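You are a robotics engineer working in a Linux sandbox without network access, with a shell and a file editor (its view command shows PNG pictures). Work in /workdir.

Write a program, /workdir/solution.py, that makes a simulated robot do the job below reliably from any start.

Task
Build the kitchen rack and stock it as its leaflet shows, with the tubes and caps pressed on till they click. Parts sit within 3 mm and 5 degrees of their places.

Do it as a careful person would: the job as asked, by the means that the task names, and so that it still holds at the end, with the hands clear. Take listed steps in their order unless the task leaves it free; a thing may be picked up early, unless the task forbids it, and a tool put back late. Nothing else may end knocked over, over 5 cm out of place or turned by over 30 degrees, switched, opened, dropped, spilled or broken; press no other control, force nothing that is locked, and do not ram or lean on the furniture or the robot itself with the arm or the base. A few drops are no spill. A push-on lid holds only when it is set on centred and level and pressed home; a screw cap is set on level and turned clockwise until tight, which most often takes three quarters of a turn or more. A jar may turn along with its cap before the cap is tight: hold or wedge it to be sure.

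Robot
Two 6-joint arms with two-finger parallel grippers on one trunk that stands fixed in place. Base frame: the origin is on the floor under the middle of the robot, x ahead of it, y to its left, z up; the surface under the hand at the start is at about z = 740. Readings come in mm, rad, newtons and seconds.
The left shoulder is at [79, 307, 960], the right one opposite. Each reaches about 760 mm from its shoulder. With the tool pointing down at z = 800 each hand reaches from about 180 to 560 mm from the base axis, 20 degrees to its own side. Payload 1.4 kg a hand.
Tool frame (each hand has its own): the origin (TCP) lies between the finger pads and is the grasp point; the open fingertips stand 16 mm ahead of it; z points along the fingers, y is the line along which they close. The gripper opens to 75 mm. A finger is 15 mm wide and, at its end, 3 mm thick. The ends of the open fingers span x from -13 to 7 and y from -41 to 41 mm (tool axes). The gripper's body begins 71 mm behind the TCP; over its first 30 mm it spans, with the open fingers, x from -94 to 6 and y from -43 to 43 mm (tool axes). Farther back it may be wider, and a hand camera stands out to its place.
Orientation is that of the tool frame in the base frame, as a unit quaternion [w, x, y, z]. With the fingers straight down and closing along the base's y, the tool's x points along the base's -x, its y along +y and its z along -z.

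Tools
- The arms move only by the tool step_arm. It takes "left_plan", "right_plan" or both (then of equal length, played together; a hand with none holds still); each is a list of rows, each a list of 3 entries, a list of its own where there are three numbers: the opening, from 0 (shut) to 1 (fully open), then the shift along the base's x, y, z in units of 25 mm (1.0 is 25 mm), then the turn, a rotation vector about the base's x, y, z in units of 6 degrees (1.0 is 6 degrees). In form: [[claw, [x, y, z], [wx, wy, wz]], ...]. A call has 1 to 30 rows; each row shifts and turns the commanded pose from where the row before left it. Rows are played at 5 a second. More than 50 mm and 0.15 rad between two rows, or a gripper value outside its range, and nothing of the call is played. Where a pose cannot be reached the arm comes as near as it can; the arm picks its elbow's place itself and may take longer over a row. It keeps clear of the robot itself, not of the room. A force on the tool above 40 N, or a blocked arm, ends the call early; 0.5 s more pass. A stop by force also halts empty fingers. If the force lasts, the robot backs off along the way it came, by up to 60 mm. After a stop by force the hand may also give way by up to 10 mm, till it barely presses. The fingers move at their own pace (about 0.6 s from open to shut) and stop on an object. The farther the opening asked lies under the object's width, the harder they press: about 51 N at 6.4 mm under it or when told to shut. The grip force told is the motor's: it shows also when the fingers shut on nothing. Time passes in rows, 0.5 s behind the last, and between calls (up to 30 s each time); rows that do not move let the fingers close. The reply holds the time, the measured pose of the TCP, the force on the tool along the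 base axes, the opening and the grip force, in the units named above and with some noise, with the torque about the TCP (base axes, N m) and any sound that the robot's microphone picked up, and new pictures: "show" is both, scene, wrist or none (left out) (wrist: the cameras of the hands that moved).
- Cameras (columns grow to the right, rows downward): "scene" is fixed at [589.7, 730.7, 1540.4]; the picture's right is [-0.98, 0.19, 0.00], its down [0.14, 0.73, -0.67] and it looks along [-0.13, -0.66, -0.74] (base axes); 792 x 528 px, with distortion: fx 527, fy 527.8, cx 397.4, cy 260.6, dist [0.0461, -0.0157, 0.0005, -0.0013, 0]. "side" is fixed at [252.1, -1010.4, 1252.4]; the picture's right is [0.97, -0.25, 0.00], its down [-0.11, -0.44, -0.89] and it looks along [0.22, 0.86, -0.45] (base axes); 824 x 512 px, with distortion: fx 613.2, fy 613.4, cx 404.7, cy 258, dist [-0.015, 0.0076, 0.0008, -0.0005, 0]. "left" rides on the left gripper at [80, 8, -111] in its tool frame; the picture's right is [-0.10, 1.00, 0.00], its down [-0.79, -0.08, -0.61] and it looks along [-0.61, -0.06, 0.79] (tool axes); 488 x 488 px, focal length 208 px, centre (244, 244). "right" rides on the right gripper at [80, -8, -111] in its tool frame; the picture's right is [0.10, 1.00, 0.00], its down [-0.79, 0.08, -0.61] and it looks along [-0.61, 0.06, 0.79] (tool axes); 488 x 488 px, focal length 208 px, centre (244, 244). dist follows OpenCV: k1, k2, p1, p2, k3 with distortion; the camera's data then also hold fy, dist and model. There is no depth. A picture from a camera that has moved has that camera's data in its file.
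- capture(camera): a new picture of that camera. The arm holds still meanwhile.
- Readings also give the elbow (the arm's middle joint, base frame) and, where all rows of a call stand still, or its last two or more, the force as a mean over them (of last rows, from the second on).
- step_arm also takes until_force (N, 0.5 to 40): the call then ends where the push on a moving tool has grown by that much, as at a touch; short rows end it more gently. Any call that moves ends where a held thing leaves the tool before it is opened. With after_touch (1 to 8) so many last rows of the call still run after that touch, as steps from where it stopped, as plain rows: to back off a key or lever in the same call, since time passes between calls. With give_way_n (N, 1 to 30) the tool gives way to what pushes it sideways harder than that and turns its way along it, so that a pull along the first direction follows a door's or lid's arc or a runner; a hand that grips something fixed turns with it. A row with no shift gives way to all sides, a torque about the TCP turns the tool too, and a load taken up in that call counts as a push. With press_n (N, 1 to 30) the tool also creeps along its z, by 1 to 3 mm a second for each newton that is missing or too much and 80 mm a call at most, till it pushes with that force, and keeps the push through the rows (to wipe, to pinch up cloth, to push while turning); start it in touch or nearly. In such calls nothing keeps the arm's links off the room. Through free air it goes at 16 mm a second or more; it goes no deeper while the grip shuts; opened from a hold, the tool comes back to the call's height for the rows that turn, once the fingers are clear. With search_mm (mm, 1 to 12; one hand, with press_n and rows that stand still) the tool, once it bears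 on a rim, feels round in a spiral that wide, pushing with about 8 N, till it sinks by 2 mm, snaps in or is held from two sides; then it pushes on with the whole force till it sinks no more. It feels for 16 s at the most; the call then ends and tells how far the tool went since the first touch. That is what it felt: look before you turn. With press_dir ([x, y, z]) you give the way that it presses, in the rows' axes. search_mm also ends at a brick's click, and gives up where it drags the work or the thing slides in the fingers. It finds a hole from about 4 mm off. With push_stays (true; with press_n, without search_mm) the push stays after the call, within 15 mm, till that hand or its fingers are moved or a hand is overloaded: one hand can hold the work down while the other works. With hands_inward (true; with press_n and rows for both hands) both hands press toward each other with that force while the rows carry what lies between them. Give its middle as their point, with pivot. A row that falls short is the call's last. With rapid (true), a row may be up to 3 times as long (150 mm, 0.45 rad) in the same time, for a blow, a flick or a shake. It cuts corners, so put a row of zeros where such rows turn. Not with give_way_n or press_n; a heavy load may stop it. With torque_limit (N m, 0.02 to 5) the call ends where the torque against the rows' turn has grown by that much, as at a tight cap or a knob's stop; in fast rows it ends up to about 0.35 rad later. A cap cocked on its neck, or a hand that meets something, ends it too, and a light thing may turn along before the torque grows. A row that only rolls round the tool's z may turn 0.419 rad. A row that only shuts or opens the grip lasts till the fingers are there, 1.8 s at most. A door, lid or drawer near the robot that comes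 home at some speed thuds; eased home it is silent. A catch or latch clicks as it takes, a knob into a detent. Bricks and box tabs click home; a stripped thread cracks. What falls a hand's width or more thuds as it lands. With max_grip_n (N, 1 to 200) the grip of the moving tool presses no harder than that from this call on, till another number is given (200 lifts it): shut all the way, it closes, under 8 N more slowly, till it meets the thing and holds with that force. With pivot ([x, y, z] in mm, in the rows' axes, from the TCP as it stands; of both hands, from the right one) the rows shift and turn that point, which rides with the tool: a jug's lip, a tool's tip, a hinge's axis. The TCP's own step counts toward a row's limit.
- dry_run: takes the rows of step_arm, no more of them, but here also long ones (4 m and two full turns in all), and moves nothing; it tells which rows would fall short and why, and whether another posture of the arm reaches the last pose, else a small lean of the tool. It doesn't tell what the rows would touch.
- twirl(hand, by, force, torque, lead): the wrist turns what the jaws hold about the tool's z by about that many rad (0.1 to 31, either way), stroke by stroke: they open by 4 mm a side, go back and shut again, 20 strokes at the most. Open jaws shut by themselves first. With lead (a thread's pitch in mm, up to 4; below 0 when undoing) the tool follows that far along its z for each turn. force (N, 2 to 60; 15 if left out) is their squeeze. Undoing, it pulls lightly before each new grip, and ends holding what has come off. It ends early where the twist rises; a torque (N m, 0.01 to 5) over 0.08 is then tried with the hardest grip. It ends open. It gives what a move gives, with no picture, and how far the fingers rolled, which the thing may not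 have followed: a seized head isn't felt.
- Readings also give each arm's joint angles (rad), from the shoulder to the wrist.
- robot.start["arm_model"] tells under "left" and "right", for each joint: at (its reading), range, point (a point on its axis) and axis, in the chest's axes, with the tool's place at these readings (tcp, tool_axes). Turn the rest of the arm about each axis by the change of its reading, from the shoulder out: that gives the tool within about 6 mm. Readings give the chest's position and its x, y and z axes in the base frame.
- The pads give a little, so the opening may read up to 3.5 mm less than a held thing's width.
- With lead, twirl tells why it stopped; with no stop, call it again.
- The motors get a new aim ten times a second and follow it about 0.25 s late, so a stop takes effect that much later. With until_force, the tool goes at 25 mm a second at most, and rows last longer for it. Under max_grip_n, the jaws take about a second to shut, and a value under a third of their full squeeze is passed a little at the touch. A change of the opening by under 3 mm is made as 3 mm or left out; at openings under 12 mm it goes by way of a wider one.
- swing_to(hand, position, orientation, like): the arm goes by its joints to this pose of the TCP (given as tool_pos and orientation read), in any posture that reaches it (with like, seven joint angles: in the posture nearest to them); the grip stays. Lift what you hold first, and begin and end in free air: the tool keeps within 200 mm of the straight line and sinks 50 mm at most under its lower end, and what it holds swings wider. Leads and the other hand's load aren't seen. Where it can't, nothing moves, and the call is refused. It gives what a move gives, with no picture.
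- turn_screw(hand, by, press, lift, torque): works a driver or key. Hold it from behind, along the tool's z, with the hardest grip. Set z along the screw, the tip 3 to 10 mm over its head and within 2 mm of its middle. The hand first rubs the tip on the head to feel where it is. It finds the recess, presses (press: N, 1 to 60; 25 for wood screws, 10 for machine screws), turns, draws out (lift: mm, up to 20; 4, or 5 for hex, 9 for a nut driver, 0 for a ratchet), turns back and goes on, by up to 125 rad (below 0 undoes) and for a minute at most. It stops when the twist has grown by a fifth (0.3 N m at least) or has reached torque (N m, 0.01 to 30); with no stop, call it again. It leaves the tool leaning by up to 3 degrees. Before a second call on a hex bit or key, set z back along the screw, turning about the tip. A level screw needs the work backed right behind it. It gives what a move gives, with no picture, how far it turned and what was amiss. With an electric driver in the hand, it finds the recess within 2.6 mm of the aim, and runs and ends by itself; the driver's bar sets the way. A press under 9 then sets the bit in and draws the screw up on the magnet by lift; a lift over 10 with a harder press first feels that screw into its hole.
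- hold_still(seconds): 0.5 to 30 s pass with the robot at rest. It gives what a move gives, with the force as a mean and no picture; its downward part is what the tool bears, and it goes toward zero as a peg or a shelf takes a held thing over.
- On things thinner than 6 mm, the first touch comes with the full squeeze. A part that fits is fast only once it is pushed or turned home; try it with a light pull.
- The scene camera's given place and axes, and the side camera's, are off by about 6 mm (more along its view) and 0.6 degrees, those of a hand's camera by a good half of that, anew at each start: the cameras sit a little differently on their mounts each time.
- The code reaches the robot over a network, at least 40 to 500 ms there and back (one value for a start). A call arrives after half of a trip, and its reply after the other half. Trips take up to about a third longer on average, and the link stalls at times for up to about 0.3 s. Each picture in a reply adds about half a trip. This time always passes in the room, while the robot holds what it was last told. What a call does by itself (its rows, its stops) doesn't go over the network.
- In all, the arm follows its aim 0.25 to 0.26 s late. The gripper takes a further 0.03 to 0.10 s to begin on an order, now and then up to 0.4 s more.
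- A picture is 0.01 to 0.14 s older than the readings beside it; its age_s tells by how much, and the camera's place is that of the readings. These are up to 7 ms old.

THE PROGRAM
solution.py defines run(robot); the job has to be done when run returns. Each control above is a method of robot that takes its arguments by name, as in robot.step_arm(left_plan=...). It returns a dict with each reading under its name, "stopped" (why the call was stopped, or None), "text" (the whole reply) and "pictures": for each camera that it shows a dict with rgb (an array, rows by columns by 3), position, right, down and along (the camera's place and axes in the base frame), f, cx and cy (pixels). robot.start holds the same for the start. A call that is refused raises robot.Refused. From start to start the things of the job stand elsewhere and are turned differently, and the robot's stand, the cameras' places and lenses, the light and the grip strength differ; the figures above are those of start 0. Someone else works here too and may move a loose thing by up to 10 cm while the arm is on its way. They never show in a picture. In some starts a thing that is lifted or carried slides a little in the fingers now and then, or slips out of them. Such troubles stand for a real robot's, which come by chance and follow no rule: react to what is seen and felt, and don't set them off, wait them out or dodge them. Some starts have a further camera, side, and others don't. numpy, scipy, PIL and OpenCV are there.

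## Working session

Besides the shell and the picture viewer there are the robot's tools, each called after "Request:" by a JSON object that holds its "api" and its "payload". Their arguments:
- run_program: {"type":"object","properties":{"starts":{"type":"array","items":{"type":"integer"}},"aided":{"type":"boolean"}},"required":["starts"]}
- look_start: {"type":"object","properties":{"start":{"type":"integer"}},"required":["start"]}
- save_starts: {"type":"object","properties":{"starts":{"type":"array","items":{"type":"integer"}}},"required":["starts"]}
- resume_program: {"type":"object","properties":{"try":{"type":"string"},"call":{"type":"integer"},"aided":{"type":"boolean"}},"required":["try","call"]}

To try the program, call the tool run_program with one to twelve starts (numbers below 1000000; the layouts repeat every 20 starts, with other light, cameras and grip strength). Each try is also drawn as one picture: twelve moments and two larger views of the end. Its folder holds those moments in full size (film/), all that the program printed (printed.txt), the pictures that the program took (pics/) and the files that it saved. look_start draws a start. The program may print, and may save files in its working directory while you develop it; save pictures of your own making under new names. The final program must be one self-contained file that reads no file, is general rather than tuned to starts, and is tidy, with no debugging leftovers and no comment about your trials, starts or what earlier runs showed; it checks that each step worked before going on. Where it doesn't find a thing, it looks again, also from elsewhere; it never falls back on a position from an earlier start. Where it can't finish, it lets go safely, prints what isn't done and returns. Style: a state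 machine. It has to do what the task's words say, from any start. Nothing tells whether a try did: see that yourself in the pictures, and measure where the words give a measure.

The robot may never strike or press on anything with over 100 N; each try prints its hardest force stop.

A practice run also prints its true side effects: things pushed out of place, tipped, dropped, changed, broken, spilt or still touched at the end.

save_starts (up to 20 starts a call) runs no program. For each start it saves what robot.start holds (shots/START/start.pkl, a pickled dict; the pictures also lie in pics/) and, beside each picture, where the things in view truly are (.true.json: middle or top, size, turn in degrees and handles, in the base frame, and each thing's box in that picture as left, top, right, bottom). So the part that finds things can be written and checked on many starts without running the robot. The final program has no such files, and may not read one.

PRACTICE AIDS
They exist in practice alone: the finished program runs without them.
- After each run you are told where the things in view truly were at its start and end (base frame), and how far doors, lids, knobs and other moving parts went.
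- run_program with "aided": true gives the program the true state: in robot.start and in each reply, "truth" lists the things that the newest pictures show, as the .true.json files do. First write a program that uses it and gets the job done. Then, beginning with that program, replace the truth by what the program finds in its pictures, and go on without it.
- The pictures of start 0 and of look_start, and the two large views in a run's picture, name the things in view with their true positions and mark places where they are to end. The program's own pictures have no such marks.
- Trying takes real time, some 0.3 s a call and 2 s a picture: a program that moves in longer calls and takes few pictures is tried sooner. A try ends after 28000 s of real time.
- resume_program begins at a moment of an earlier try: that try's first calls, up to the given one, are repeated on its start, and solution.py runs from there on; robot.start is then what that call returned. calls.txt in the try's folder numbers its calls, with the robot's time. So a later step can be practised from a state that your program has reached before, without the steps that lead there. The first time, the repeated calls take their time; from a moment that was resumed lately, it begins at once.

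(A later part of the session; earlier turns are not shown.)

```bash
cd /workdir; wc -l src/*; cat src/p8_skills*
```

```text
   163 src/p1_geometry.py
   248 src/p2_shapes.py
   335 src/p3_vision.py
   189 src/p3z_finding.py
    99 src/p4_arm.py
   109 src/p5_space.py
   196 src/p6_cell.py
   338 src/p6z_scout.py
   178 src/p7_plan.py
   342 src/p7z_planner.py
   292 src/p8_skills.py
   134 src/p9_job.py
  2623 total
# ---------------------------------------------------------------- handling the parts

BETWEEN_PADS = np.array([1, 0, 1, 0, 1, 0])
IN_HAND = np.array([1.0, 0.25, 1.0, 0.4 * DEG, 1.0 * DEG, 0.4 * DEG])
SLIDE = np.array([4.0, 0.2, 4.0, 0.5 * DEG, 5 * DEG, 0.5 * DEG])
SLIDES = [Slip(0.35 * SLIDE, 0.05), Slip(SLIDE, 0.1), *(Slip(SLIDE, 0.14, turn) for turn in (14, -14, 28, -28))]
LONG_SLIDES = [Slip(SLIDE * (2.5, 1, 2.5, 1, 1, 1), 0.2)]
MOST_SLIDE, MOST_SAG = 16 * DEG, 12.0
MOST_SHIFT, MOST_TURN = 3.0, 5 * DEG
RACK_SLIPS = [Slip(spread(8, 0, 0, 5), 0.25)]
BOX_GRIP, FULL_GRIP = 14, 200
PRESS_FORCES = (9, 16, 21, 26, 30, 34, 38, 42, 46, 52, 58)


class Handler(Scout):
    """Takes, carries, fits and tows parts, and checks each time that it worked."""

    def __init__(self, robot):
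        super().__init__(robot)
        self.way_back = None

    def confirm(self, arm, part):
        """Looks whether a part and its neighbours still lie where they did, and measures them; grazing views are left out."""
        picture, kind, before = self.look(arm), part.kind, part.place
        near = [p for p in self.loose if norm(p.place - part.place) < p.shape.radius + part.shape.radius + 90
                and (p is part or unit(picture.camera.place - p.middle)[2] > 0.3)]
        seen = {p: self.review(picture, p) for p in sorted(near, key=lambda p: (p.shape.shiny, -p.shape.radius))}
        if seen[part] is False or not set(seen) <= set(self.parts) or part.kind != kind or norm(part.place - before) > 18:
            raise Trouble(f"things have moved around the {kind}")
        return seen[part]

    def holds(self, arm):
        width = GRIPS[arm.held.kind].width
        return max(width - 4.5, 1.0) < arm.opening < width + 3.5

    def take(self, move):
        """Grips a part and lifts it."""
        arm, part, grip = move.arm, move.part, GRIPS[move.part.kind].poses[move.grip]
        self.park(self.other(arm))
        self.travel(arm, moved(part.pose @ move.hold, Z * HOVER), move.opening)
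        part.loosen(lying_doubt(part.kind, part.pose, 3, 3))
        seen = self.confirm(arm, part)
        if arm.joints(moved(part.pose @ move.hold, np.outer((0, 22), Z)))[1].min() < LEAST_SLACK - 2:
            raise Trouble(f"the {part.kind} is out of reach")
        self.approach(arm, moved(part.pose @ move.hold, Z * 22))
        if not (self.confirm(arm, part) or seen):
            part.sightings = 1
            raise Trouble(f"the {part.kind} can't be made out")
        lay, tool = part.pose, part.pose @ move.hold
        self.approach(arm, tool)
        self.settle(arm, tool)
        gentle = family(part.kind) == "box"
        self.play(arm, claw=0, hold=7 if gentle else 3, max_grip_n=BOX_GRIP if gentle else FULL_GRIP)
        doubt = adjoint(inverse(arm.pose)) @ (part.jacobian() - arm.jacobian())
        self.belief.replace(part.at, adjoint(grip) @ (doubt * BETWEEN_PADS[:, None]))
        part.local, part.parent = nudge(twist_of(inverse(arm.pose) @ tool) * BETWEEN_PADS) @ inverse(grip), arm
        part.loosen(IN_HAND, grip)
        arm.held, self.way_back = part, move._replace(rest=lay, turn=frame(), release=move.opening, tray=None)
        if not self.holds(arm):
            raise Trouble(f"the grip on the {part.kind} failed")
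        self.approach(arm, moved(arm.pose, Z * HOVER), step=10)
        self.watch(move, [])
        if (part.local @ grip)[2, 3] > MOST_SAG:
            raise Trouble(f"the {part.kind} has slid to the fingertips")

    def watch(self, move, marks):
        """Measures the held part, which may have slid, and the things that it is guided by."""
        arm, part, grip = move.arm, move.part, GRIPS[move.part.kind].poses[move.grip]
        picture = self.look(arm)
        if not self.holds(arm):
            raise Trouble(f"the {part.kind} slipped out")
        self.measure(picture, part, SLIDES + LONG_SLIDES * (not part.shape.small), grip @ shift(z=FINGERTIP / 2))
        if norm(twist_of(part.local @ grip)[3:]) > MOST_SLIDE:
            raise Trouble(f"the {part.kind} has turned in the fingers")
        return [self.measure(picture, mark, RACK_SLIPS * (mark is move.tray)) for mark in marks]

    def marks(self, move):
        """The parts of the rack that show where a move is to end."""
        if move.tray is None:
            return []
        below = [] if move.tray.parent is None else [move.tray.parent]
        return [move.tray] + below + [p for p in self.carried_by(move.tray) if p is not move.part]

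    def over(self, move, height):
        """The tool's pose with the held part this far above its goal, and as far beyond it, seen from the camera, as the move asks."""
        goal = move.goal if move.tray is None else move.tray.pose @ shift(*move.place)
        tool = goal @ move.turn @ inverse(move.part.local)
        across = unit(np.cross(tool[:3, 1], Z))
        return moved(tool, Z * height - move.beyond * across * np.sign(across @ tool[:3, :3] @ move.arm.camera.local[:3, 3]))

    def miss(self, move):
        """The way from its goal to the held part."""
        return (move.part.pose - self.over(move, 0) @ move.part.local)[:3, 3]

    def bring(self, move):
        """Carries the held part to just above its goal, and lines it up there by sight."""
        self.travel(move.arm, self.over(move, HOVER))
        self.watch(move, self.marks(move))
        if move.tray is not None:
            self.line_up(move)

    def line_up(self, move):
        """Always comes from above, in short steps, since the hand strays whenever its joints turn round."""
        arm, low = move.arm, 6 if family(move.part.kind) == "box" else 16
        for _ in range(3):
            seen = []
            for steps in (16, 10), (6, 3):
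                for above in steps:
                    self.approach(arm, self.over(move, low + above))
                seen += self.watch(move, self.marks(move))
            if not any(seen):
                self.bumped = True
                raise Trouble("the rack is not where it stood")
            if norm(self.miss(move)[:2]) < 2.5:
                break
        for above in np.linspace(1.5, 0, 5):
            self.approach(arm, self.over(move, low + above), hold=2)
            if norm(self.miss(move)[:2]) < 0.8:
                break

    def slide_in(self, move, heights, guided=-np.inf):
        """Lowers the held part by short steps till it meets something, and tells how high it then is.

        Each step is aimed anew, but from the height at which a peg or tube guides it."""
        arm, free = move.arm, move.arm.force[2]
        for height in heights:
            left = self.miss(move)[2]
            if left > height + 1.5 or height > 10:
                self.approach(arm, self.over(move, height) if left > guided else moved(arm.pose, Z * (height - left)), hold=2)
            borne = arm.force[2] - free
            if self.miss(move)[2] > height + (1.5 if borne > 9 else 6) or (move.tray is None and height < 2 and borne > 4.5):
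                break
        return self.miss(move)[2]

    def pushing(self, arm, command, point, force):
        """The command that adds a downward force at a point of the tool."""
        return link_frames(arm.side, bearing_down(arm.side, joints_for(arm.side, command)[0], point, force))[-1]

    def press_on(self, move):
        """Slides a tube or cap over its peg and presses harder and harder till it clicks; False if it has missed the peg.

        One that is on its peg and does not click sits askew in the fingers, and has to be taken anew."""
        arm = move.arm
        self.sounds.clear()
        left = self.slide_in(move, (14, 12, 9, 5, 2), 11)
        light = arm.command if left < 7 else arm.reading
        pushes = [self.pushing(arm, light, move.part.local[:3, 3], force) for force in PRESS_FORCES if left < 7]
        while pushes and not self.reaches(arm, pushes):
            pushes.pop()
        for force, push in zip(PRESS_FORCES, pushes):
            if self.clicked() or norm((push - arm.reading)[:3, 3]) > MOST_LEAD:
                break
            self.play(arm, blend(arm.command, push, 2), hold=2)
            left = self.miss(move)[2]
            if left < 0 and norm(self.miss(move)) > 6 + force / 2:
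                self.bumped = True
                break
        self.play(arm, blend(arm.command, light, 3), hold=2)
        self.rack.loosen(spread(1.5, 0.1, 0.02, 0.7))
        home = self.clicked() or (left < 5 and self.is_fast(move))
        if pushes and not home:
            raise Trouble(f"the {move.part.kind} does not click")
        if home and self.miss(move)[2] > 3:
            self.approach(arm, self.over(move, 0), hold=1)
        return home

    def is_fast(self, move):
        """Tries a part that gave no click with a short pull; if it is fast all the same, its tray rises with it."""
        arm, tray = move.arm, move.tray
        for _ in range(3):
            if self.miss(move)[2] < 7:
                self.approach(arm, moved(arm.pose, Z * (9 - self.miss(move)[2])), hold=2)
        picture = self.look(arm)
        self.measure(picture, move.part)
        rise = self.miss(move)[2]
        with self.belief.on_trial():
            tray.local = tray.local @ shift(z=rise)
            tray.loosen(spread(2, 1.5, 1.5, 1), shift(*move.place))
            fit = Fit(picture, tray, self.screens(tray))
            fit.accept()
            return fit.quality > 0.35 and self.miss(move)[2] < 0.42 * rise

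    def clicked(self):
        return "snap" in "".join(self.sounds)

    def lower(self, move, tolerance=np.inf):
        """Lowers a tray or a box, or a small part that goes on the table, till it rests; a box is not pressed, or it would slide."""
        if move.tray is None:
            self.approach(move.arm, self.over(move, 13))
            self.settle(move.arm, self.over(move, 13), 2.0)
            return self.slide_in(move, (8, 4, 1, -1)) < 8
        if family(move.part.kind) == "shelf":
            return self.slide_in(move, (13, 11, 8, 4, -1, -1), 9) < 5
        return self.slide_in(move, (4, 2, 0.5, 1.5)) < 5 and norm(self.miss(move)[:2]) < tolerance

    def release(self, move):
        """Lets go of the part at its goal, draws back and looks whether it is there."""
        arm, part = move.arm, move.part
        self.play(arm, claw=move.release, hold=3, max_grip_n=FULL_GRIP)
        arm.held = None
        if move.tray is None:
            part.put(move.rest, lying_doubt(part.kind, move.rest, 4, 3))
        else:
            doubt = {"box": spread(2, 0.2, 0.05, 1.5), "shelf": spread(0.7, 2, 1, 0.4)}.get(family(part.kind), spread(0.3, 0.7, 0.4, 0.01))
            part.put(shift(*move.place) @ move.turn, doubt, move.tray)
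        self.approach(arm, moved(arm.pose, Z * HOVER))
        picture = self.look(arm)
        if move.tray is None:
            self.review(picture, part)
        for thing in self.marks(move) + [part] * (move.tray is not None):
            self.measure(picture, thing, RACK_SLIPS * (thing is move.tray))

    def in_place(self, move):
        """Whether a part that was let go on the rack sits well within what the task allows."""
        miss = twist_of(inverse(shift(*move.place) @ move.turn) @ move.part.local)
        return clicks(move.part.kind) or (norm(miss[:2]) < 2.0 and abs(miss[2]) < 3 and norm(miss[3:]) < 3 * DEG)

    def shifted_boxes(self):
        """Measures the boxes under the shelves anew, from the side; returns those that have to be seated again.

        Such views are coarse, so only a clear miss counts; a box that is near the limit is then seated along with it."""
        misses = {p: [] for p in self.parts if p.kind in ("blue box", "pink box")}
        for azimuth, arm in itertools.product((55, 90, 25, 125), sorted(self.arms, key=self.idle)):
            if all(len(found) > 2 or min(found, default=1) < 0.75 for found in misses.values()):
                break
            with contextlib.suppress(Trouble):
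                picture = self.view(arm, self.rack.place + Z * 90, 340, aimed(-arm.side * azimuth * DEG, 60 * DEG)[:3, 2])
                for part in self.whole(self.rack):
                    if family(part.kind) != "box":
                        self.measure(picture, part, RACK_SLIPS * (part is self.rack))
                for box, found in misses.items():
                    box.put(box.local, spread(6, 0.2, 0.05, 6), box.parent)
                    if self.measure(picture, box):
                        found.append(max(norm(box.local[:2, 3]) / MOST_SHIFT, abs(np.arcsin(box.local[1, 0])) / MOST_TURN))
        misses = {box: np.median(found) for box, found in misses.items() if len(found) > 1 and min(found) > 0.75}
        return {box for box, miss in misses.items() if miss > 0.9 and max(misses.values()) > 1.25}

    def set_down(self, arm):
        """Lowers what a hand holds right where it is, and lets go."""
        lowest = apply(arm.held.pose, arm.held.shape.corners)[:, 2].min()
        self.glide(arm, moved(arm.pose, Z * (TABLE_Z - lowest)), step=6, until_force=12)
        self.play(arm, claw=arm.opening + 16, hold=3)
        arm.held = None
        self.glide(arm, moved(arm.pose, Z * HOVER))

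    def free_hand(self, arm):
        """Draws a hand up and away after a trouble; what it holds goes back to where it lay."""
        self.play(arm, hold=2)
        if arm.held is not None and not self.holds(arm):
            self.lose(arm.held)
            arm.held = None
            self.play(arm, claw=max(self.way_back.release, arm.opening + 10), hold=3, max_grip_n=FULL_GRIP)
        arm.command = arm.reading
        for _ in range(4):
            places, radii = arm.balls(arm.q, arm.opening, arm.load)
            if self.space(arm).gaps(places, radii).min() > 5 and (places[:, 2] - radii).min() > TRAVEL_FLOOR:
                break
            self.glide(arm, moved(arm.pose, Z * 35))
        if arm.held is not None:
            self.put_back(self.way_back)

    def put_back(self, move):
        """Sets the held part down where it lay, with the hand turned as it was then, however the part has slid."""
        held = move.rest @ move.hold @ move.part.local
        lay, hangs = (apply(pose, move.part.shape.corners)[:, 2].min() for pose in (move.rest, held))
        move = move._replace(goal=moved(held, Z * max(lay - hangs, 0)))
        self.travel(move.arm, self.over(move, HOVER))
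        self.lower(move)
        self.release(move)

    def drag(self, tow):
        """Sets the shut fingers behind an edge of a part, slides it along and looks how far it came."""
        arm, part = tow.arm, tow.part
        self.park(self.other(arm))
        self.travel(arm, moved(part.pose @ tow.hook, Z * 30), 0)
        part.loosen(lying_doubt(part.kind, part.pose, 3, 3))
        self.confirm(arm, part)
        self.approach(arm, moved(part.pose @ tow.hook, Z * 10))
        self.confirm(arm, part)
        self.approach(arm, part.pose @ tow.hook, hold=1)
        start, count = arm.command, int(norm(tow.way) / 6) + 1
        way = tow.way + unit(tow.way) * 6
        rows = [self.pushing(arm, moved(start, way * k / count), FINGERTIP_POINT, 2) for k in range(count + 1)]
        if self.play(arm, rows, hold=1)["stopped"]:
            self.glide(arm, moved(arm.pose, Z * HOVER))
        else:
            self.play(arm, [moved(start, way - unit(way) * 4 + Z * up) for up in (5, 20, HOVER)])
        found = self.relocate(self.look(arm), part, part, [*tow.swept[::-2], part.pose], lying_doubt(part.kind, part.pose, 10, 6))
        if self.carried_by(part):
            self.find_rack()
        else:
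            part.sightings = 1 + found
```

```bash
cd /workdir; cat src/p9_job*
```

```text
# ---------------------------------------------------------------- the state machine

MOST_TROUBLES, MOST_MOVES = 30, 70


class Job:
    """Each state is a method that does its work, checks it and returns the next state."""

    def __init__(self, robot):
        self.robot, self.cell, self.plan = robot, None, None
        self.move, self.unfound = None, set()
        self.overviews = self.troubles = self.moves = self.checks = 0

    def run(self):
        state = self.look_around
        while state is not None:
            state = self.step(state)

    def step(self, state):
        try:
            return state()
        except (Trouble, self.robot.Refused) as trouble:
            print(f"{state.__name__}: {trouble}")
            self.troubles += 1
            return self.recover if self.troubles < MOST_TROUBLES else self.give_up

    def look_around(self):
        self.cell = Handler(self.robot)
        self.plan, self.overviews = Planner(self.cell), self.overviews + 1
        agreed = self.cell.overview(self.cell.arms[1 - self.overviews % 2])
        return self.find_parts if agreed or self.overviews > 2 else self.look_around

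    def find_parts(self):
        self.cell.survey()
        self.cell.map_table()
        self.unfound = set(self.cell.lacking())
        return self.choose

    def choose(self):
        self.plan.uncover()
        step = self.plan.next_step()
        if step is None:
            return self.check
        if not self.unfound.issuperset(self.cell.lacking()):
            return self.find_parts
        if "base" in self.unfound or all(p.kind != step[0] for p in self.plan.stock):
            self.troubles += MOST_TROUBLES // 4
            raise Trouble("not found: " + ", ".join(sorted(self.unfound)))
        self.move, self.moves = self.plan.next_move(), self.moves + 1
        if self.moves > MOST_MOVES:
            return self.give_up
        if self.move is None:
            for part in self.plan.stock:
                if part.kind == step[0]:
                    part.sightings = 1
                    part.loosen(lying_doubt(part.kind, part.pose, 10, 8))
            self.troubles += 2
            raise Trouble(f"no way to bring a {step[0]}")
        return self.tow if isinstance(self.move, Tow) else self.take

    def tow(self):
        self.cell.drag(self.move)
        self.plan.note_failure(self.move)
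        self.move = None
        return self.choose

    def take(self):
        self.cell.take(self.move)
        return self.bring

    def bring(self):
        self.cell.bring(self.move)
        return self.fit

    def fit(self):
        cell, move = self.cell, self.move
        pressed = move.tray is not None and clicks(move.part.kind)
        aims = (0,) if move.tray is None else AIMS if pressed else (0, 0, 0)
        for attempt, beyond in enumerate(aims):
            move = move._replace(beyond=beyond)
            if attempt:
                cell.line_up(move)
            if cell.press_on(move) if pressed else cell.lower(move, 1.4 + 0.5 * attempt):
                return self.release
        raise Trouble(f"the {move.part.kind} does not go home")

    def release(self):
        move = self.move
        self.cell.release(move)
        if move.tray is not None and not self.cell.in_place(move):
            move.part.put(move.part.pose, spread(4, 3, 0.5, 2))
            raise Trouble(f"the {move.part.kind} is off its place")
        self.move = None
        return self.choose

    def recover(self):
        cell = self.cell
        if self.move is not None:
            self.plan.note_failure(self.move)
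            self.move = None
        for arm in cell.arms:
            cell.free_hand(arm)
        if cell.bumped:
            cell.find_rack()
        return self.find_parts

    def check(self):
        self.plan.shifted, self.checks = self.cell.shifted_boxes(), self.checks + 1
        return self.choose if self.plan.shifted and self.checks < 3 else self.finish

    def finish(self):
        for arm in self.cell.arms:
            self.cell.park(arm)
        self.report()

    def give_up(self):
        cell = self.cell
        for arm in cell.arms:
            with contextlib.suppress(Trouble, cell.robot.Refused):
                cell.free_hand(arm)
            with contextlib.suppress(Trouble, cell.robot.Refused):
                if arm.held is not None:
                    cell.set_down(arm)
                cell.park(arm)
        self.report()

    def report(self):
        undone = [f"{len(places)} x {step[0]}" for step in STEPS if (places := self.plan.open_places(*step))]
        undone += [f"the {box.kind} is off its place" for box in self.plan.shifted]
        print("Not done: " + ", ".join(undone) if undone else "The rack is built and stocked.")


def run(robot):
    Job(robot).run()
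```

```bash
cd /workdir; cat src/p6z_scout*
```

```text
# ---------------------------------------------------------------- keeping track of the parts

STOCK = {"base": 1, "orange shelf": 1, "pink box": 1, "blue box": 1, "yellow box": 1, "beige shelf": 1,
         "cap": 4, "long tube": 4, "short tube": 4}
UNKNOWN = (300, 60)
OVERVIEWS = [(300, 380, 20, 10), (480, 380, 25, 22), (500, 230, -20, 25), (320, 180, -15, 8)]
CAP_OVER = shift(z=CAP_HEIGHT) @ spin(0, np.pi)


class Part(Thing):
    """A part of the job. Its evidence tells that a tube is a long one, or that a cap's mouth is where it is taken to be."""

    def __init__(self, belief, kind, pose, doubt, evidence):
        super().__init__(belief, kind, SHAPES[kind], pose, doubt)
        self.sightings, self.evidence = 1, evidence

    @property
    def sure(self):
        return self.sightings >= 2 and (abs(self.evidence) > 1.1 or not self.shape.small)

    @property
    def middle(self):
        return apply(self.pose, self.shape.middle[None])[0]

    @property
    def upright(self):
        return bool(abs(self.pose[2, 2]) > 0.7)

    @property
    def raised(self):
        """Whether it lies on something other than the table."""
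        rest = min(ways_to_lie(self.kind), key=lambda way: abs(way[2, 2] - self.upright))
        return bool(self.middle[2] > apply(rest, self.shape.middle[None])[0, 2] + 3.5)


class Scout(Cell):
    """Finds the parts on the table, and finds them again when they have moved or fallen."""

    def __init__(self, robot):
        super().__init__(robot)
        self.bare, self.lost, self.losses = np.zeros(TABLE_GRID.shape[:2]), {}, 0
        self.probe = Thing(self.belief, "probe", None, frame(), np.ones(6))
        for arm in self.arms:
            self.measure(self.picture(robot.start, arm.camera), arm.fingers)

    @property
    def loose(self):
        return [p for p in self.parts if p.parent is None]

    @property
    def rack(self):
        return next(p for p in self.parts if p.kind == "base")

    @property
    def hands(self):
        return [arm.fingers for arm in self.arms]

    def lacking(self):
        return [kind for kind, n in STOCK.items() if sum(p.kind == kind and p.sure for p in self.parts) < n]

    def lose(self, part):
        """Notes where a part was last known; till it has been sought, the arms keep well above that place."""
        self.parts.remove(part)
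        self.losses += 1
        terrain = Terrain(self.solids(), part.shape, part.middle)
        top = terrain.height(terrain.place + around(24) * np.arange(0, 100, 8)[:, None, None]).max()
        self.lost.setdefault(part.kind, terrain.place + Z * top)
        if part.parent is not None:
            self.unsafe.append((slab(130, 130, 55), frame(p=terrain.place + Z * top)))
            part.local, part.parent = part.pose, None

    def colours(self, picture, kind, but=None):
        """Other things are left out of the rating, unless they lie behind the part."""
        def behind(thing):
            eye, target = apply(inverse(thing.pose), np.array([picture.camera.place, but.middle]))
            return norm(target - eye) < thing.shape.depth(eye, unit(target - eye)[None])[0] < np.inf

        others = [p for p in self.parts if p is not but and not (but and but.raised and behind(p))]
        return Colours(picture, kind, picture.covered(others + self.hands))

    def review(self, picture, part):
        """Checks a loose part against a picture: True if it is seen, False if it is gone, None if that can't be told."""
        if norm(part.place - picture.camera.place) > 650 or (part.kind == "base" and self.carried_by(part)):
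            return None
        fit = self.fit(picture, part, [Slip(lying_doubt(part.kind, part.pose, 10, 8, *(4, 4) * part.raised), 0.12)])
        if fit.count == 0:
            return None
        verdict = self.colours(picture, part.kind, part).judge(picture.camera.pose @ fit.pose)
        mirrors = part.shape.shiny and part.raised
        if fit.good and (mirrors or verdict.filled > (0.45, 0.2, 0.08)[part.sure + int(fit.quality > 0.65)]):
            fit.accept()
            part.sightings = min(part.sightings + (verdict.in_view > 0.5), 3)
            if part.shape.small and verdict.in_view > 0.75 and abs(part.evidence) < 2.5:
                (self.weigh_mouth if part.kind == "cap" else self.weigh_length)(picture, part)
            return True
        if verdict.in_view < 0.7 or (part.sure and fit.quality > (0.35 if verdict.filled > 0.2 else 0.55)):
            return None
        part.sightings = min(part.sightings - 1, 1)
        if part.sightings <= 0 or verdict.filled < 0.2:
            self.lose(part)
        return False

    def weigh_length(self, picture, tube):
        """Adds what the colours and the edges at a tube's ends tell of its length."""
        vote, poses = self.colours(picture, tube.kind, tube).tube_lengths(tube.pose)
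        vote = 0.6 * (vote - 0.15)
        for sign, (kind, pose) in zip((1, -1), poses.items()):
            fit = Fit(picture, self.probe_at(kind, pose, lying_doubt(kind, pose, 3, 3)), self.screens(tube))
            for end in (1, -1) if fit.count else ():
                weight = fit.outline.weight * (end * fit.outline.points[:, 2] > SHAPES[kind].high[2] - 0.01)
                vote += sign * 1.3 * weight @ (fit.met - 0.4) / max(weight.sum(), 2)
        tube.evidence += np.clip(vote, -1, 1)
        kind = "long tube" if tube.evidence > 0 else "short tube"
        if kind != tube.kind:
            tube.kind, tube.shape = kind, SHAPES[kind]
            tube.put(poses[kind], lying_doubt(kind, poses[kind], *UNKNOWN))
            self.first_fit(picture, tube).accept()

    def weigh_mouth(self, picture, cap):
        """Adds what a cap's nearer end tells of the way round that it lies: its mouth is dark within."""
        pose = inverse(picture.camera.pose) @ cap.pose
        facing = unit(inverse(pose)[:3, 3] - cap.shape.middle)[2]
        if abs(facing) > 0.45:
            end = Z * CAP_HEIGHT * (facing > 0)
            inner, outer = (picture.lookup(picture.light, apply(pose, end + around(12) * r)).mean() for r in (4, 10))
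            cap.evidence += np.sign(facing) * np.clip((inner / outer - 0.87) / 0.1, -1, 1)
        if cap.evidence < 0:
            cap.local, cap.evidence = cap.local @ CAP_OVER, -cap.evidence
            self.belief.replace(cap.at, self.belief.columns(cap.at, adjoint(inverse(CAP_OVER))))

    def probe_at(self, kind, pose, doubt):
        self.probe.shape = SHAPES[kind]
        self.probe.put(pose, doubt)
        return self.probe

    def first_fit(self, picture, thing):
        return Fit(picture, thing, self.screens(thing), roughly_there=True)

    def take_up(self, picture, kind, pose, doubt, evidence):
        part = Part(self.belief, kind, pose, doubt, evidence)
        for pressed_on in self.parts:
            if isinstance(pressed_on.parent, Part) and pressed_on.parent.kind == kind:
                pressed_on.parent = part
        self.parts.append(part)
        self.first_fit(picture, part).accept()
        return part

    def discover(self, picture, kind, rest, odd):
        """Takes up the parts of a kind that lie in this way on the table and are not yet known."""
        colours, small = self.colours(picture, kind), SHAPES[kind].small
        for pose in guesses(colours, rest, 12 if small else 3):
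            if Space(self.solids()).gaps(apply(pose, colours.shape.middle[None]), 0)[0] < 6:
                continue
            if family(kind) == "tube":
                vote, poses = colours.tube_lengths(pose)
                kind = "long tube" if vote > 0 else "short tube"
                pose = poses[kind]
            doubt = lying_doubt(kind, pose, *UNKNOWN)
            fit = self.first_fit(picture, self.probe_at(kind, pose, doubt))
            verdict = self.colours(picture, kind).judge(picture.camera.pose @ fit.pose)
            if small:
                stands_out = verdict.worst_border > 0.35 or (kind != "cap" and fit.quality > 0.75 and verdict.worst_border > 0.08)
                found = fit.quality > (0.72 if kind == "cap" else 0.5) and verdict.filled > 0.55 and stands_out
            else:
                found = fit.quality > 0.68 and verdict.worst_filled > 0.5 and verdict.spill < (0.8 if odd else 0.4)
            if found and verdict.in_view > (0.75 if small else 0.55):
                part = self.take_up(picture, kind, pose, doubt, 2.5 * (kind == "cap" and not odd))
                if family(kind) == "tube":
                    self.weigh_length(picture, part)
                if not small:
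                    break

    def discover_fallen(self, picture, kind, place):
        """Takes up a part that fell near a place, however it lies or leans on what is there."""
        shape, known, found = SHAPES[kind], Space(self.solids()), []
        terrain = Terrain(self.solids(), shape, place)
        covered = picture.covered([p for p in self.parts if p.kind == "cap"] + self.hands)
        if shape.shiny:
            rater = Contours(picture, kind, covered | self.known_edges(picture))
        else:
            rater = Colours(picture, kind, covered, anywhere=True)
        for rest, lean in itertools.product(ways_to_lie(kind), (0, 12)):
            for pose in guesses(rater, rest, 10, terrain, lean * DEG) if not (lean and shape.small and rest[2, 2] > 0.5) else ():
                doubt = lying_doubt(kind, pose, *UNKNOWN, 2 + lean, 0.5 + lean)
                for _ in range(2):
                    start, fit = pose, self.first_fit(picture, self.probe_at(kind, pose, doubt))
                    pose = picture.camera.pose @ fit.pose
                sunk, gap = (terrain.lower(pose) - pose)[2, 3], clearance(known, shape, pose)
                if fit.count > shape.radius / 4 + 12 and sunk > -12 and -7 < gap < (5 if lean else np.inf):
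                    found.append((fit.quality - lean / 200, rater.rate(pose[None])[0], start, doubt))
        for quality, rating, pose, doubt in sorted(found, key=lambda each: -each[0] - each[1]):
            if quality > least_quality(kind) + 0.15 and rating > 0.25:
                return self.take_up(picture, kind, pose, doubt, {"long tube": 3, "short tube": -3}.get(kind, 0))

    def known_edges(self, picture):
        """The pixels at which the known parts have their edges."""
        mask, to_camera = np.zeros(picture.light.shape, np.uint8), inverse(picture.camera.pose)
        for part in self.parts:
            pose = to_camera @ part.pose
            outline = Outline(picture, part.shape, pose, [(shape, to_camera @ at) for shape, at in self.screens(part)])
            along = outline.normal[:, ::-1] * (1, -1) * outline.half[:, None] * 1.3
            cv2.polylines(mask, np.int32(np.stack([outline.pixels(pose) + s * along for s in (1, -1)], 1) + 0.5), False, 1, 4)
        return mask > 0

    def best_matches(self, picture):
        """The loose parts that together fit a picture best; one false first match would mislead a camera that is in doubt."""
        def chain(parts):
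            score, matched = 0, []
            with self.belief.on_trial():
                for part in parts:
                    fit = self.fit(picture, part)
                    if fit.good and fit.quality > 0.6:
                        fit.accept()
                        score += (fit.quality - 0.4) * fit.count ** 0.5 - 0.05 * fit.surprise ** 2
                        matched.append(part)
            return score, matched

        counts = {p: self.fit(picture, p).count for p in self.loose if norm(p.place - picture.camera.place) < 650}
        near = sorted((p for p in counts if counts[p] > 0), key=lambda p: -counts[p])
        best = (0, [])
        for first in near[:8]:
            if len(best[1]) < max(3, 0.7 * len(near)):
                best = max(best, chain([first] + [p for p in near if p is not first]), key=lambda each: each[0])
        return best[1]

    def scan(self, picture, odd=False, first=()):
        """Takes in all that a picture shows of the table; odd also looks for parts that have fallen."""
        for part in dict.fromkeys([*first, *sorted(self.loose, key=lambda p: (not p.sure, -p.shape.radius))]):
            self.review(picture, part)
        picture.silhouettes.clear()
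        for kind, place in self.lost.items():
            if odd and sum(p.kind == kind for p in self.parts) < STOCK[kind]:
                self.discover_fallen(picture, kind, place)
        for kind in dict.fromkeys(k.replace("long", "short") for k in self.lacking()):
            for rest in ways_to_lie(kind)[:None if odd else 1]:
                self.discover(picture, kind, rest, odd)
        local = apply(inverse(picture.camera.pose), TABLE_GRID)
        clear = picture.wood * ~picture.covered(self.hands)
        self.bare = np.maximum(self.bare, picture.lookup(clear, local) * (norm(local) < 800))

    def inspect(self, target, distance, odd=False, toward=None):
        """Scans a picture of a place, taken along the given way or from a side that is chosen by chance."""
        toward = aimed(self.rng.uniform(0, 2 * np.pi), 20 * DEG)[:3, 2] if toward is None else toward
        arms = sorted(self.arms, key=lambda arm: -arm.side * (target[1] + self.rng.normal() * 50))
        for farther, arm in itertools.product((0, 110, 220), arms):
            with contextlib.suppress(Trouble):
                return self.scan(self.view(arm, target, distance + farther, toward), odd)

    def examine(self, part):
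        """Takes a closer look at a part; a cap that lies on its side is seen from one of its ends."""
        if part.kind == "cap" and not part.upright:
            self.inspect(part.middle, 250, toward=part.pose[:3, 2] * self.rng.choice((-1, 1)) - Z)
        else:
            self.inspect(part.middle, 290)

    def overview(self, first):
        """Scans the whole table from above, from one arm's end to the other's; False if the pictures disagree."""
        self.play(first, hold=1)
        for arm, views in (first, OVERVIEWS), (self.other(first), OVERVIEWS[::-1]):
            for x, y, azimuth, tilt in views:
                with contextlib.suppress(Trouble):
                    self.park(self.other(arm))
                    self.travel(arm, shift(x, y * arm.side, 1005) @ aimed(azimuth * arm.side * DEG, tilt * DEG))
                    picture = self.look(arm)
                    self.measure(picture, arm.fingers)
                    self.scan(picture, first=self.best_matches(picture))
        if self.losses > 3 or sum(p.sure for p in self.parts) < 14:
            return False
        self.survey()
        return self.losses <= 6

    def survey(self):
        """Looks again, and from elsewhere, until every part is known for sure."""
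        places = [np.array([x, y, TABLE_Z]) for y in (420, 150, -420, -150) for x in (360, 620)]
        asked = collections.Counter()
        for _ in range(32):
            lacking = [family(kind) for kind in self.lacking()]
            if not lacking:
                break
            for kind in "long tube", "short tube":
                tubes = [p for p in self.loose if p.kind == kind and p.sure]
                if sum(p.kind == kind and p.sure for p in self.parts) > STOCK[kind] and "tube" in lacking:
                    min(tubes, key=lambda p: abs(p.evidence)).evidence *= 0.1
            unsure = [p for p in self.loose if not p.sure and family(p.kind) in lacking]
            lost = [kind for kind in self.lost if family(kind) in lacking and asked[kind] < 5 + asked["table"] // 2]
            if unsure and asked[unsure[0]] >= 5:
                self.parts.remove(unsure[0])
            elif unsure:
                asked[unsure[0]] += 1
                self.examine(unsure[0])
            elif lost:
                aside = self.rng.normal(size=3) * (20, 20, 0) * min(asked[lost[0]], 3)
                asked[lost[0]] += 1
                self.inspect(self.lost[lost[0]] + aside, 280 if SHAPES[lost[0]].small else 330, odd=True)
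            else:
                asked["table"] += 1
                self.inspect(places[asked["table"] % len(places)] + self.rng.normal(size=3) * (40, 60, 0), 330, odd=True)
        self.lost, self.unsafe = {kind: place for kind, place in self.lost.items() if kind in self.lacking()}, []
        for part in self.loose:
            if not part.sure and part.kind not in self.lacking():
                self.parts.remove(part)

    def relocate(self, picture, thing, whole, poses, doubt):
        """Tries poses of a whole for the one at which a thing on it best fits a picture; False if none does."""
        def fit_at(pose):
            whole.put(pose, doubt)
            return Fit(picture, thing, self.screens(thing))

        fit = fit_at(poses[np.argmax([(fit.quality - 0.4) * fit.count for fit in map(fit_at, poses)])])
        found = fit.count > thing.shape.radius / 3 and fit.quality > least_quality(thing.kind) + 0.15
        if found:
            fit.accept()
        else:
            whole.put(poses[0], doubt)
        return found

    def find_rack(self):
        """Seeks the rack around where it stood, by the edges of its top tray; a bare base is checked like any loose part."""
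        trays = [p for p in self.parts if family(p.kind) == "shelf" and p.parent is not None]
        if any(p.parent is not None for p in self.parts):
            tray, offsets = max([self.rack, *trays], key=lambda p: p.place[2]), itertools.product(range(-120, 121, 30), repeat=2)
            poses = [moved(self.rack.local, (*offset, 0)) for offset in sorted(offsets, key=np.linalg.norm)]
            for arm in sorted(self.arms, key=lambda arm: -arm.side * tray.place[1]):
                with contextlib.suppress(Trouble):
                    if self.relocate(self.view(arm, tray.middle, 300, -Z), tray, self.rack, poses, spread(12, 0.2, 0.05, 10)):
                        break
        elif "base" not in self.lacking():
            self.rack.sightings = 1
        self.bumped = False

    def map_table(self):
        """Works out how far each place is from where the table has not been seen, and from where something may stand."""
        covered = Space(self.solids()).gaps(TABLE_GRID + 14 * Z, 0) < 12
        self.bare = np.maximum(self.bare, covered)
        doubtful = cv2.morphologyEx(cv2.medianBlur(np.uint8(self.bare < 0.6), 5), cv2.MORPH_OPEN, np.ones((7, 7), np.uint8)) > 0
        self.to_edge = distance_transform_edt(~doubtful) * GRID_STEP
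        far = doubtful & ((TABLE_GRID[..., 0] > 600) | (np.abs(TABLE_GRID[..., 1]) > 680))
        self.to_unseen = (distance_transform_edt(~far) - distance_transform_edt(far)) * GRID_STEP + 20
```

```bash
cd /workdir; cat src/p6_cell* src/p4_arm*
```

```text
# ---------------------------------------------------------------- moving and looking

class Trouble(Exception):
    """A step did not go as planned; the state machine looks again and retries."""


# A way in which a thing may have moved: the doubt that it adds, by how much it must better a fit, and a turn about y in degrees.
Slip = collections.namedtuple("Slip", "doubt price turn", defaults=[0])


def least_quality(kind):
    """Tubes mirror the table, so that some of their edges never show; the fingers show all of theirs."""
    return {"tube": 0.45, "fingers": 0.68}.get(family(kind), 0.5)


def rows_of(arm, commands, hold=0):
    """Commanded poses as rows of steps that are short enough, followed by rows that stand still."""
    poses = [arm.command]
    for pose in commands:
        way = twist_of(inverse(poses[-1]) @ pose)
        poses += list(blend(poses[-1], pose, int(max(norm(way[:3]) / 48, norm(way[3:]) / 0.145)) + 1))
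    poses += poses[-1:] * hold
    return [[arm.claw, ((b - a)[:3, 3] / 25).tolist(), (twist_of(b @ inverse(a))[3:] / (6 * DEG)).tolist()]
            for a, b in zip(poses, poses[1:])]


class Cell:
    """The robot with all it knows of the table."""

    def __init__(self, robot):
        self.robot, self.belief, self.rng = robot, Belief(), np.random.default_rng(0)
        self.arms = [Arm(self.belief, name, robot.start) for name in ("left", "right")]
        self.parts, self.sounds, self.to_unseen, self.unsafe, self.bumped = [], [], None, [], False
        self.table_colours = {arm.name: Picture(robot.start["pictures"][arm.name], arm.camera, USUAL_TABLE).true_table_colour(arm.fingers)
                              for arm in self.arms}

    def other(self, arm):
        return self.arms[arm is self.arms[0]]

    def carried_by(self, tray):
        return [p for p in self.parts if p.parent is tray]

    def whole(self, part):
        """The part with all that it carries."""
        return [part] + [each for p in self.carried_by(part) for each in self.whole(p)]

    def solids(self, without=()):
        return [(p.shape, p.pose) for p in self.parts if p not in without]

    def space(self, arm=None, without=(), more=()):
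        """Obstacles; those for a moving arm include the other one as it stands."""
        load = self.whole(arm.held) if arm and arm.held else []
        solids = self.solids([*without, *load]) + [*more, *self.unsafe, (ROBOT_STAND, frame())]
        other = arm and self.other(arm)
        return Space(solids, other and other.balls(other.q, other.opening), self.to_unseen)

    def play(self, arm, commands=(), claw=None, hold=0, show="none", **options):
        """Sends commanded poses to an arm, and takes in the readings."""
        arm.claw = arm.claw if claw is None else float(np.clip(claw / FULL_OPENING, 0, 1))
        rows = rows_of(arm, commands, hold)
        for first in range(0, len(rows), 30):
            last = first + 30 >= len(rows)
            reply = self.robot.step_arm(**{arm.name + "_plan": rows[first:first + 30]}, show=show if last else "none", **options)
            for each in self.arms:
                each.read(reply)
            self.sounds.append(str(reply.get("heard", "")))
            if reply["stopped"] or f"{arm.name} hand out of reach" in reply["text"]:
                arm.command, self.bumped = arm.reading, self.bumped or "force" in str(reply["stopped"])
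                if arm.held is not None and "left the tool" in reply["text"]:
                    raise Trouble(f"the {arm.held.kind} slipped out")
                return reply
        arm.command = [arm.command, *commands][-1]
        return reply

    def reaches(self, arm, commands):
        return "fall short" not in self.robot.dry_run(**{arm.name + "_plan": rows_of(arm, commands)})["text"]

    def glide(self, arm, pose, step=15.0, **options):
        """A straight move; the command keeps the lead that it has on the soft joints."""
        goal = arm.reading_for(pose)
        goal = frame(goal[:3, :3] @ arm.reading[:3, :3].T @ arm.command[:3, :3], (goal - arm.reading + arm.command)[:3, 3])
        way = twist_of(inverse(arm.command) @ goal)
        swing = joint_distance(*joints_for(arm.side, np.array([arm.command, goal]))[0])
        n = int(max(norm(way[:3]), 200 * norm(way[3:]), swing / 3) / step) + 1
        ends = np.r_[8 * np.arange(1, n), 8 * n - np.array([3, 1, 0] if n > 1 else [0])] - 1
        return self.play(arm, blend(arm.command, goal, 8 * n)[ends], **options)

    def approach(self, arm, pose, **options):
        if self.glide(arm, pose, **options)["stopped"]:
            raise Trouble(f"the {arm.name} hand met something")

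    def settle(self, arm, pose, tolerance=1.0, tries=4):
        """Small corrections, until the hand is at the pose; one that makes it bear on something is taken back."""
        free = arm.force[2]
        for _ in range(tries):
            miss, before = twist_of(inverse(arm.pose) @ pose), arm.command
            if np.hypot(norm(miss[:3]), 50 * norm(miss[3:])) < tolerance:
                break
            self.approach(arm, pose, hold=1)
            if arm.force[2] > free + 14:
                self.play(arm, [before], hold=1)
                break

    def travel(self, arm, pose, claw=None):
        """A long move by a free way; the fingers go to a new opening where they have room for it."""
        widest = max(arm.opening, claw or 0)
        for room in (32, 32, 24, 24, 17, 17, 11):
            route = find_route(arm, arm.joints(pose)[0], self.space(arm), room, widest, self.rng)
            if route is not None:
                break
        else:
            raise Trouble(f"no free way for the {arm.name} arm")
        path = np.vstack([arm.q] + [joint_path(a, b, 2)[1:] for a, b in zip(route, route[1:])])
        tools = link_frames(arm.side, path)[-1]
        turn = norm(np.diff(tools[:, :3, :3], axis=0).reshape(-1, 9)) / 2 ** 0.5
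        way = np.cumsum(np.r_[0, np.maximum(norm(np.diff(tools[:, :3, 3], axis=0)), turn * 340)])
        top, stops = min(38.0 if arm.held is None else 28.0, 1.2 * room), [way[-1]]
        while stops[-1] > 0:
            stops.append(stops[-1] - min(top, 4 + 0.7 * (way[-1] - stops[-1]), 10 + 0.5 * stops[-1]))
        rows = np.unique(np.searchsorted(way, stops))
        legs = [(rows, None)]
        if claw is not None and abs(claw - arm.claw * FULL_OPENING) > 1:
            space = self.space(arm)
            room = np.min([space.gaps(*arm.balls(path[rows], w), within=20).min(1) for w in (0, widest / 2, widest)], 0)
            at = room.argmax()
            legs = [(rows[:at + 1], None), (np.r_[rows[at], rows[at], rows[at:]], claw)]
        arm.command = arm.reading
        if any(self.play(arm, tools[leg], opening)["stopped"] for leg, opening in legs) or norm((arm.pose - pose)[:3, 3]) > 40:
            raise Trouble(f"the {arm.name} arm was stopped on its way")

    def picture(self, reply, camera):
        return Picture(reply["pictures"][camera.kind], camera, self.table_colours[camera.kind])

    def screens(self, thing):
        """Whatever may hide the thing."""
        others = [p for p in self.parts if norm(p.place - thing.place) < 420] + [arm.fingers for arm in self.arms]
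        return [(p.shape, p.pose) for p in others if p is not thing]

    def fit(self, picture, thing, slips=(), axes=np.eye(4)):
        """Fits a thing to a picture; where that goes badly and a slip explains it, the slip is taken as real.

        What is on the rack slips with the whole rack."""
        least, whole = least_quality(thing.kind), thing
        while isinstance(whole.parent, Thing):
            whole = whole.parent
        fit = Fit(picture, thing, self.screens(thing))
        best = fit.quality - 0.03 * fit.surprise - (fit.surprise > 6)
        before = kept = whole.local, self.belief.P[whole.at, whole.at].copy()
        for slip in slips if fit.count > 0 and (fit.quality < least + 0.15 or fit.surprise > 3.5) else ():
            whole.local = whole.local @ axes @ spin(1, slip.turn * DEG) @ inverse(axes)
            whole.loosen(slip.doubt, axes)
            other = Fit(picture, thing, self.screens(thing))
            worth = other.quality - slip.price - 0.07 * max(other.surprise - 2.3, 0)
            well_seen = other.count > max(12, thing.shape.radius / 3 * (whole.parent is None))
            if well_seen and other.quality > least + 0.1 and worth > best and other.surprise < 6:
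                fit, best, kept = other, worth, (whole.local, self.belief.P[whole.at, whole.at].copy())
            whole.local, self.belief.P[whole.at, whole.at] = before
        whole.local, self.belief.P[whole.at, whole.at] = kept
        fit.good = fit.quality > least and fit.surprise < 6
        return fit

    def measure(self, picture, thing, slips=(), axes=np.eye(4)):
        """Takes in a thing's fit to a picture if it is good."""
        fit = self.fit(picture, thing, slips, axes)
        if fit.good:
            fit.accept()
        return fit.good

    def look(self, arm, hold=2):
        return self.picture(self.play(arm, hold=hold, show="wrist"), arm.camera)

    def idle(self, arm):
        """Whether the arm is parked."""
        return norm(arm.pose[:3, 3] - arm.berth[:3, 3]) < 40

    def park(self, arm):
        """Takes an arm up and out of the other's way."""
        if not self.idle(arm):
            self.travel(arm, arm.berth)

    def view(self, arm, target, distance, toward):
        """Takes a picture of a place from well above the table, looking as nearly along the given way as the arm can."""
        azimuth, tilt, roll = np.mgrid[0:360:30, 0:61:10, 0:360:30].reshape(3, -1) * DEG
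        sight = frame(p=target) @ aimed(azimuth, tilt) @ spin(2, roll)
        tools = sight @ shift(z=-distance) @ spin(0, -22 * DEG) @ inverse(arm.camera.local)
        q, slack = arm.joints(tools)
        cost = angle_between(sight[:, :3, 2], toward) / DEG + joint_distance(q, arm.q) / 40 + 12 * np.abs(q[:, 5])
        order = [i for i in np.argsort(cost) if slack[i] > 15 and tools[i, 2, 3] > TABLE_Z + 120][:150]
        if order:
            self.park(self.other(arm))
            places, radii = arm.balls(q[order], FULL_OPENING, arm.load)
            free = (self.space(arm).gaps(places, radii) > 25).all(1) & (places[..., 2] - radii > TABLE_Z + 95).all(1)
            if free.any():
                self.travel(arm, tools[order[free.argmax()]], FULL_OPENING if arm.held is None else None)
                return self.look(arm)
        raise Trouble(f"the {arm.name} arm can't look there")
# ---------------------------------------------------------------- arms

def camera_mount(side):
    """Where a hand's camera is meant to sit, in the tool's axes."""
    right, along = np.array([-0.0977 * side, 0.9952, 0]), np.array([-0.61, -0.0597 * side, 0.7902])
    return frame(Rotation.from_matrix(np.c_[right, np.cross(along, right), along]).as_matrix(), (80.6, 8 * side, -110.6))


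class Arm:
    """One arm: its readings, its command, and the model of how the true pose departs from them."""

    REST = spread(0.9, 0.9, 0.3, 0.3)

    def __init__(self, belief, name, readings):
        self.belief, self.name, self.side = belief, name, 1 if name == "left" else -1
        self.offsets = belief.add(np.array([1, 1, 1, 2, 2, 2]) * DEG, np.array([0, 0.4, 0, 0, 0, 0]) * DEG)
        self.waves = belief.add(np.full(12, 0.5 * DEG))
        self.backlash = belief.add(np.full(6, 0.08 * DEG), 0.08 * DEG)
        self.footing = belief.add(spread(6, 4, 0.6, 0.3), np.array([0, 0, 0, 0, -0.6 * DEG, 0]))
        self.rest = belief.add(self.REST)
        self.berth = shift(280, 520 * self.side, 1030) @ aimed(45 * DEG * self.side, 15 * DEG)
        self.q, self.lag, self.held, self.opening = None, np.zeros(6), None, -1
        self.fingers = Thing(belief, "fingers", None, frame(), spread(0.1, 0.1, 0.05, 0.05), self)
        self.read(readings)
        self.command, self.claw = self.reading, min(1.0, self.opening / FULL_OPENING)
        self.camera = Thing(belief, name, None, camera_mount(self.side), spread(2.5, 3.5, 0.4, 0.4), self)

    def read(self, readings):
        w, x, y, z = readings[self.name + "_orientation"]
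        self.reading = frame(Rotation.from_quat([x, y, z, w]).as_matrix(), readings[self.name + "_tool_pos"])
        self.force = np.array(readings.get(self.name + "_mean force", readings[self.name + "_ft_force"]), float)
        opening = readings[self.name + "_gripper_width"]
        if abs(opening - self.opening) > 0.25:
            self.opening, self.fingers.shape = opening, hand_shape(opening)
        q = joints_for(self.side, self.reading)[0]
        if self.q is not None and np.abs(q - self.q).max() > 0.0015:
            self.lag = np.clip(self.lag + (q - self.q) / (0.15 * DEG), -1, 1)
            keep = np.exp(-norm(q - self.q) / 0.8 - 0.04)
            belief = self.belief
            belief.x[self.rest] *= keep
            belief.P[self.rest] *= keep
            belief.P[:, self.rest] *= keep
            belief.loosen(self.rest, self.REST * np.sqrt(1 - keep ** 2))
        self.q = q

    def joint_errors(self, q):
        x = self.belief.x
        return x[self.offsets] + x[self.waves][:6] * np.sin(q) + x[self.waves][6:] * np.cos(q) - x[self.backlash] * self.lag

    @property
    def foot(self):
        origin = shift(60, 300 * self.side, 920)
        return origin @ nudge(self.belief.x[self.footing]) @ inverse(origin)

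    @property
    def links(self):
        return [self.foot @ T for T in link_frames(self.side, self.q + self.joint_errors(self.q))]

    @property
    def pose(self):
        """Where the tool truly is."""
        return self.tool_at(self.q)

    def tool_at(self, q):
        return self.foot @ link_frames(self.side, q + self.joint_errors(q))[-1] @ nudge(self.belief.x[self.rest])

    def jacobian(self):
        belief, signs = self.belief, (-self.side, 1, 1, 1, self.side, self.side)
        axes = np.array([s * adjoint(T)[:, 3 + k] for T, k, s in zip(self.links, (2, 1, 1, 1, 0, 2), signs)]).T
        J = belief.columns(self.offsets, axes)
        J[:, self.waves] = np.c_[axes * np.sin(self.q), axes * np.cos(self.q)]
        J[:, self.backlash] = -axes * self.lag
        J[:, self.footing] = adjoint(shift(60, 300 * self.side, 920))
        J[:, self.rest] = adjoint(self.pose)
        return J

    def joints(self, tool):
        """Joint readings at which the tool truly has these poses, and the slack left there."""
        q, slack = joints_for(self.side, inverse(self.foot) @ tool @ inverse(nudge(self.belief.x[self.rest])))
        q = q - self.joint_errors(q - self.joint_errors(q))
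        return q, np.minimum(slack, joint_slack(q))

    def reading_for(self, tool):
        return link_frames(self.side, self.joints(tool)[0])[-1]

    def balls(self, q, opening, load=None):
        """Places and radii of balls that fill the hand, the forearm and a load (shape, pose in the hand)."""
        hand = hand_balls(self.side, opening)
        if load is not None:
            hand = np.vstack([hand, np.c_[apply(load[1], load[0].balls[:, :3]), load[0].balls[:, 3]]])
        links = link_frames(self.side, q + self.joint_errors(q))
        places = [apply(self.tool_at(q), hand[:, :3]), apply(links[2], FOREARM_BALLS[:, :3]), apply(links[3], WRIST_BALLS[:, :3])]
        return np.concatenate(places, -2), np.r_[hand[:, 3], FOREARM_BALLS[:, 3], WRIST_BALLS[:, 3]]

    @property
    def load(self):
        return None if self.held is None else (self.held.shape, self.held.local)
```

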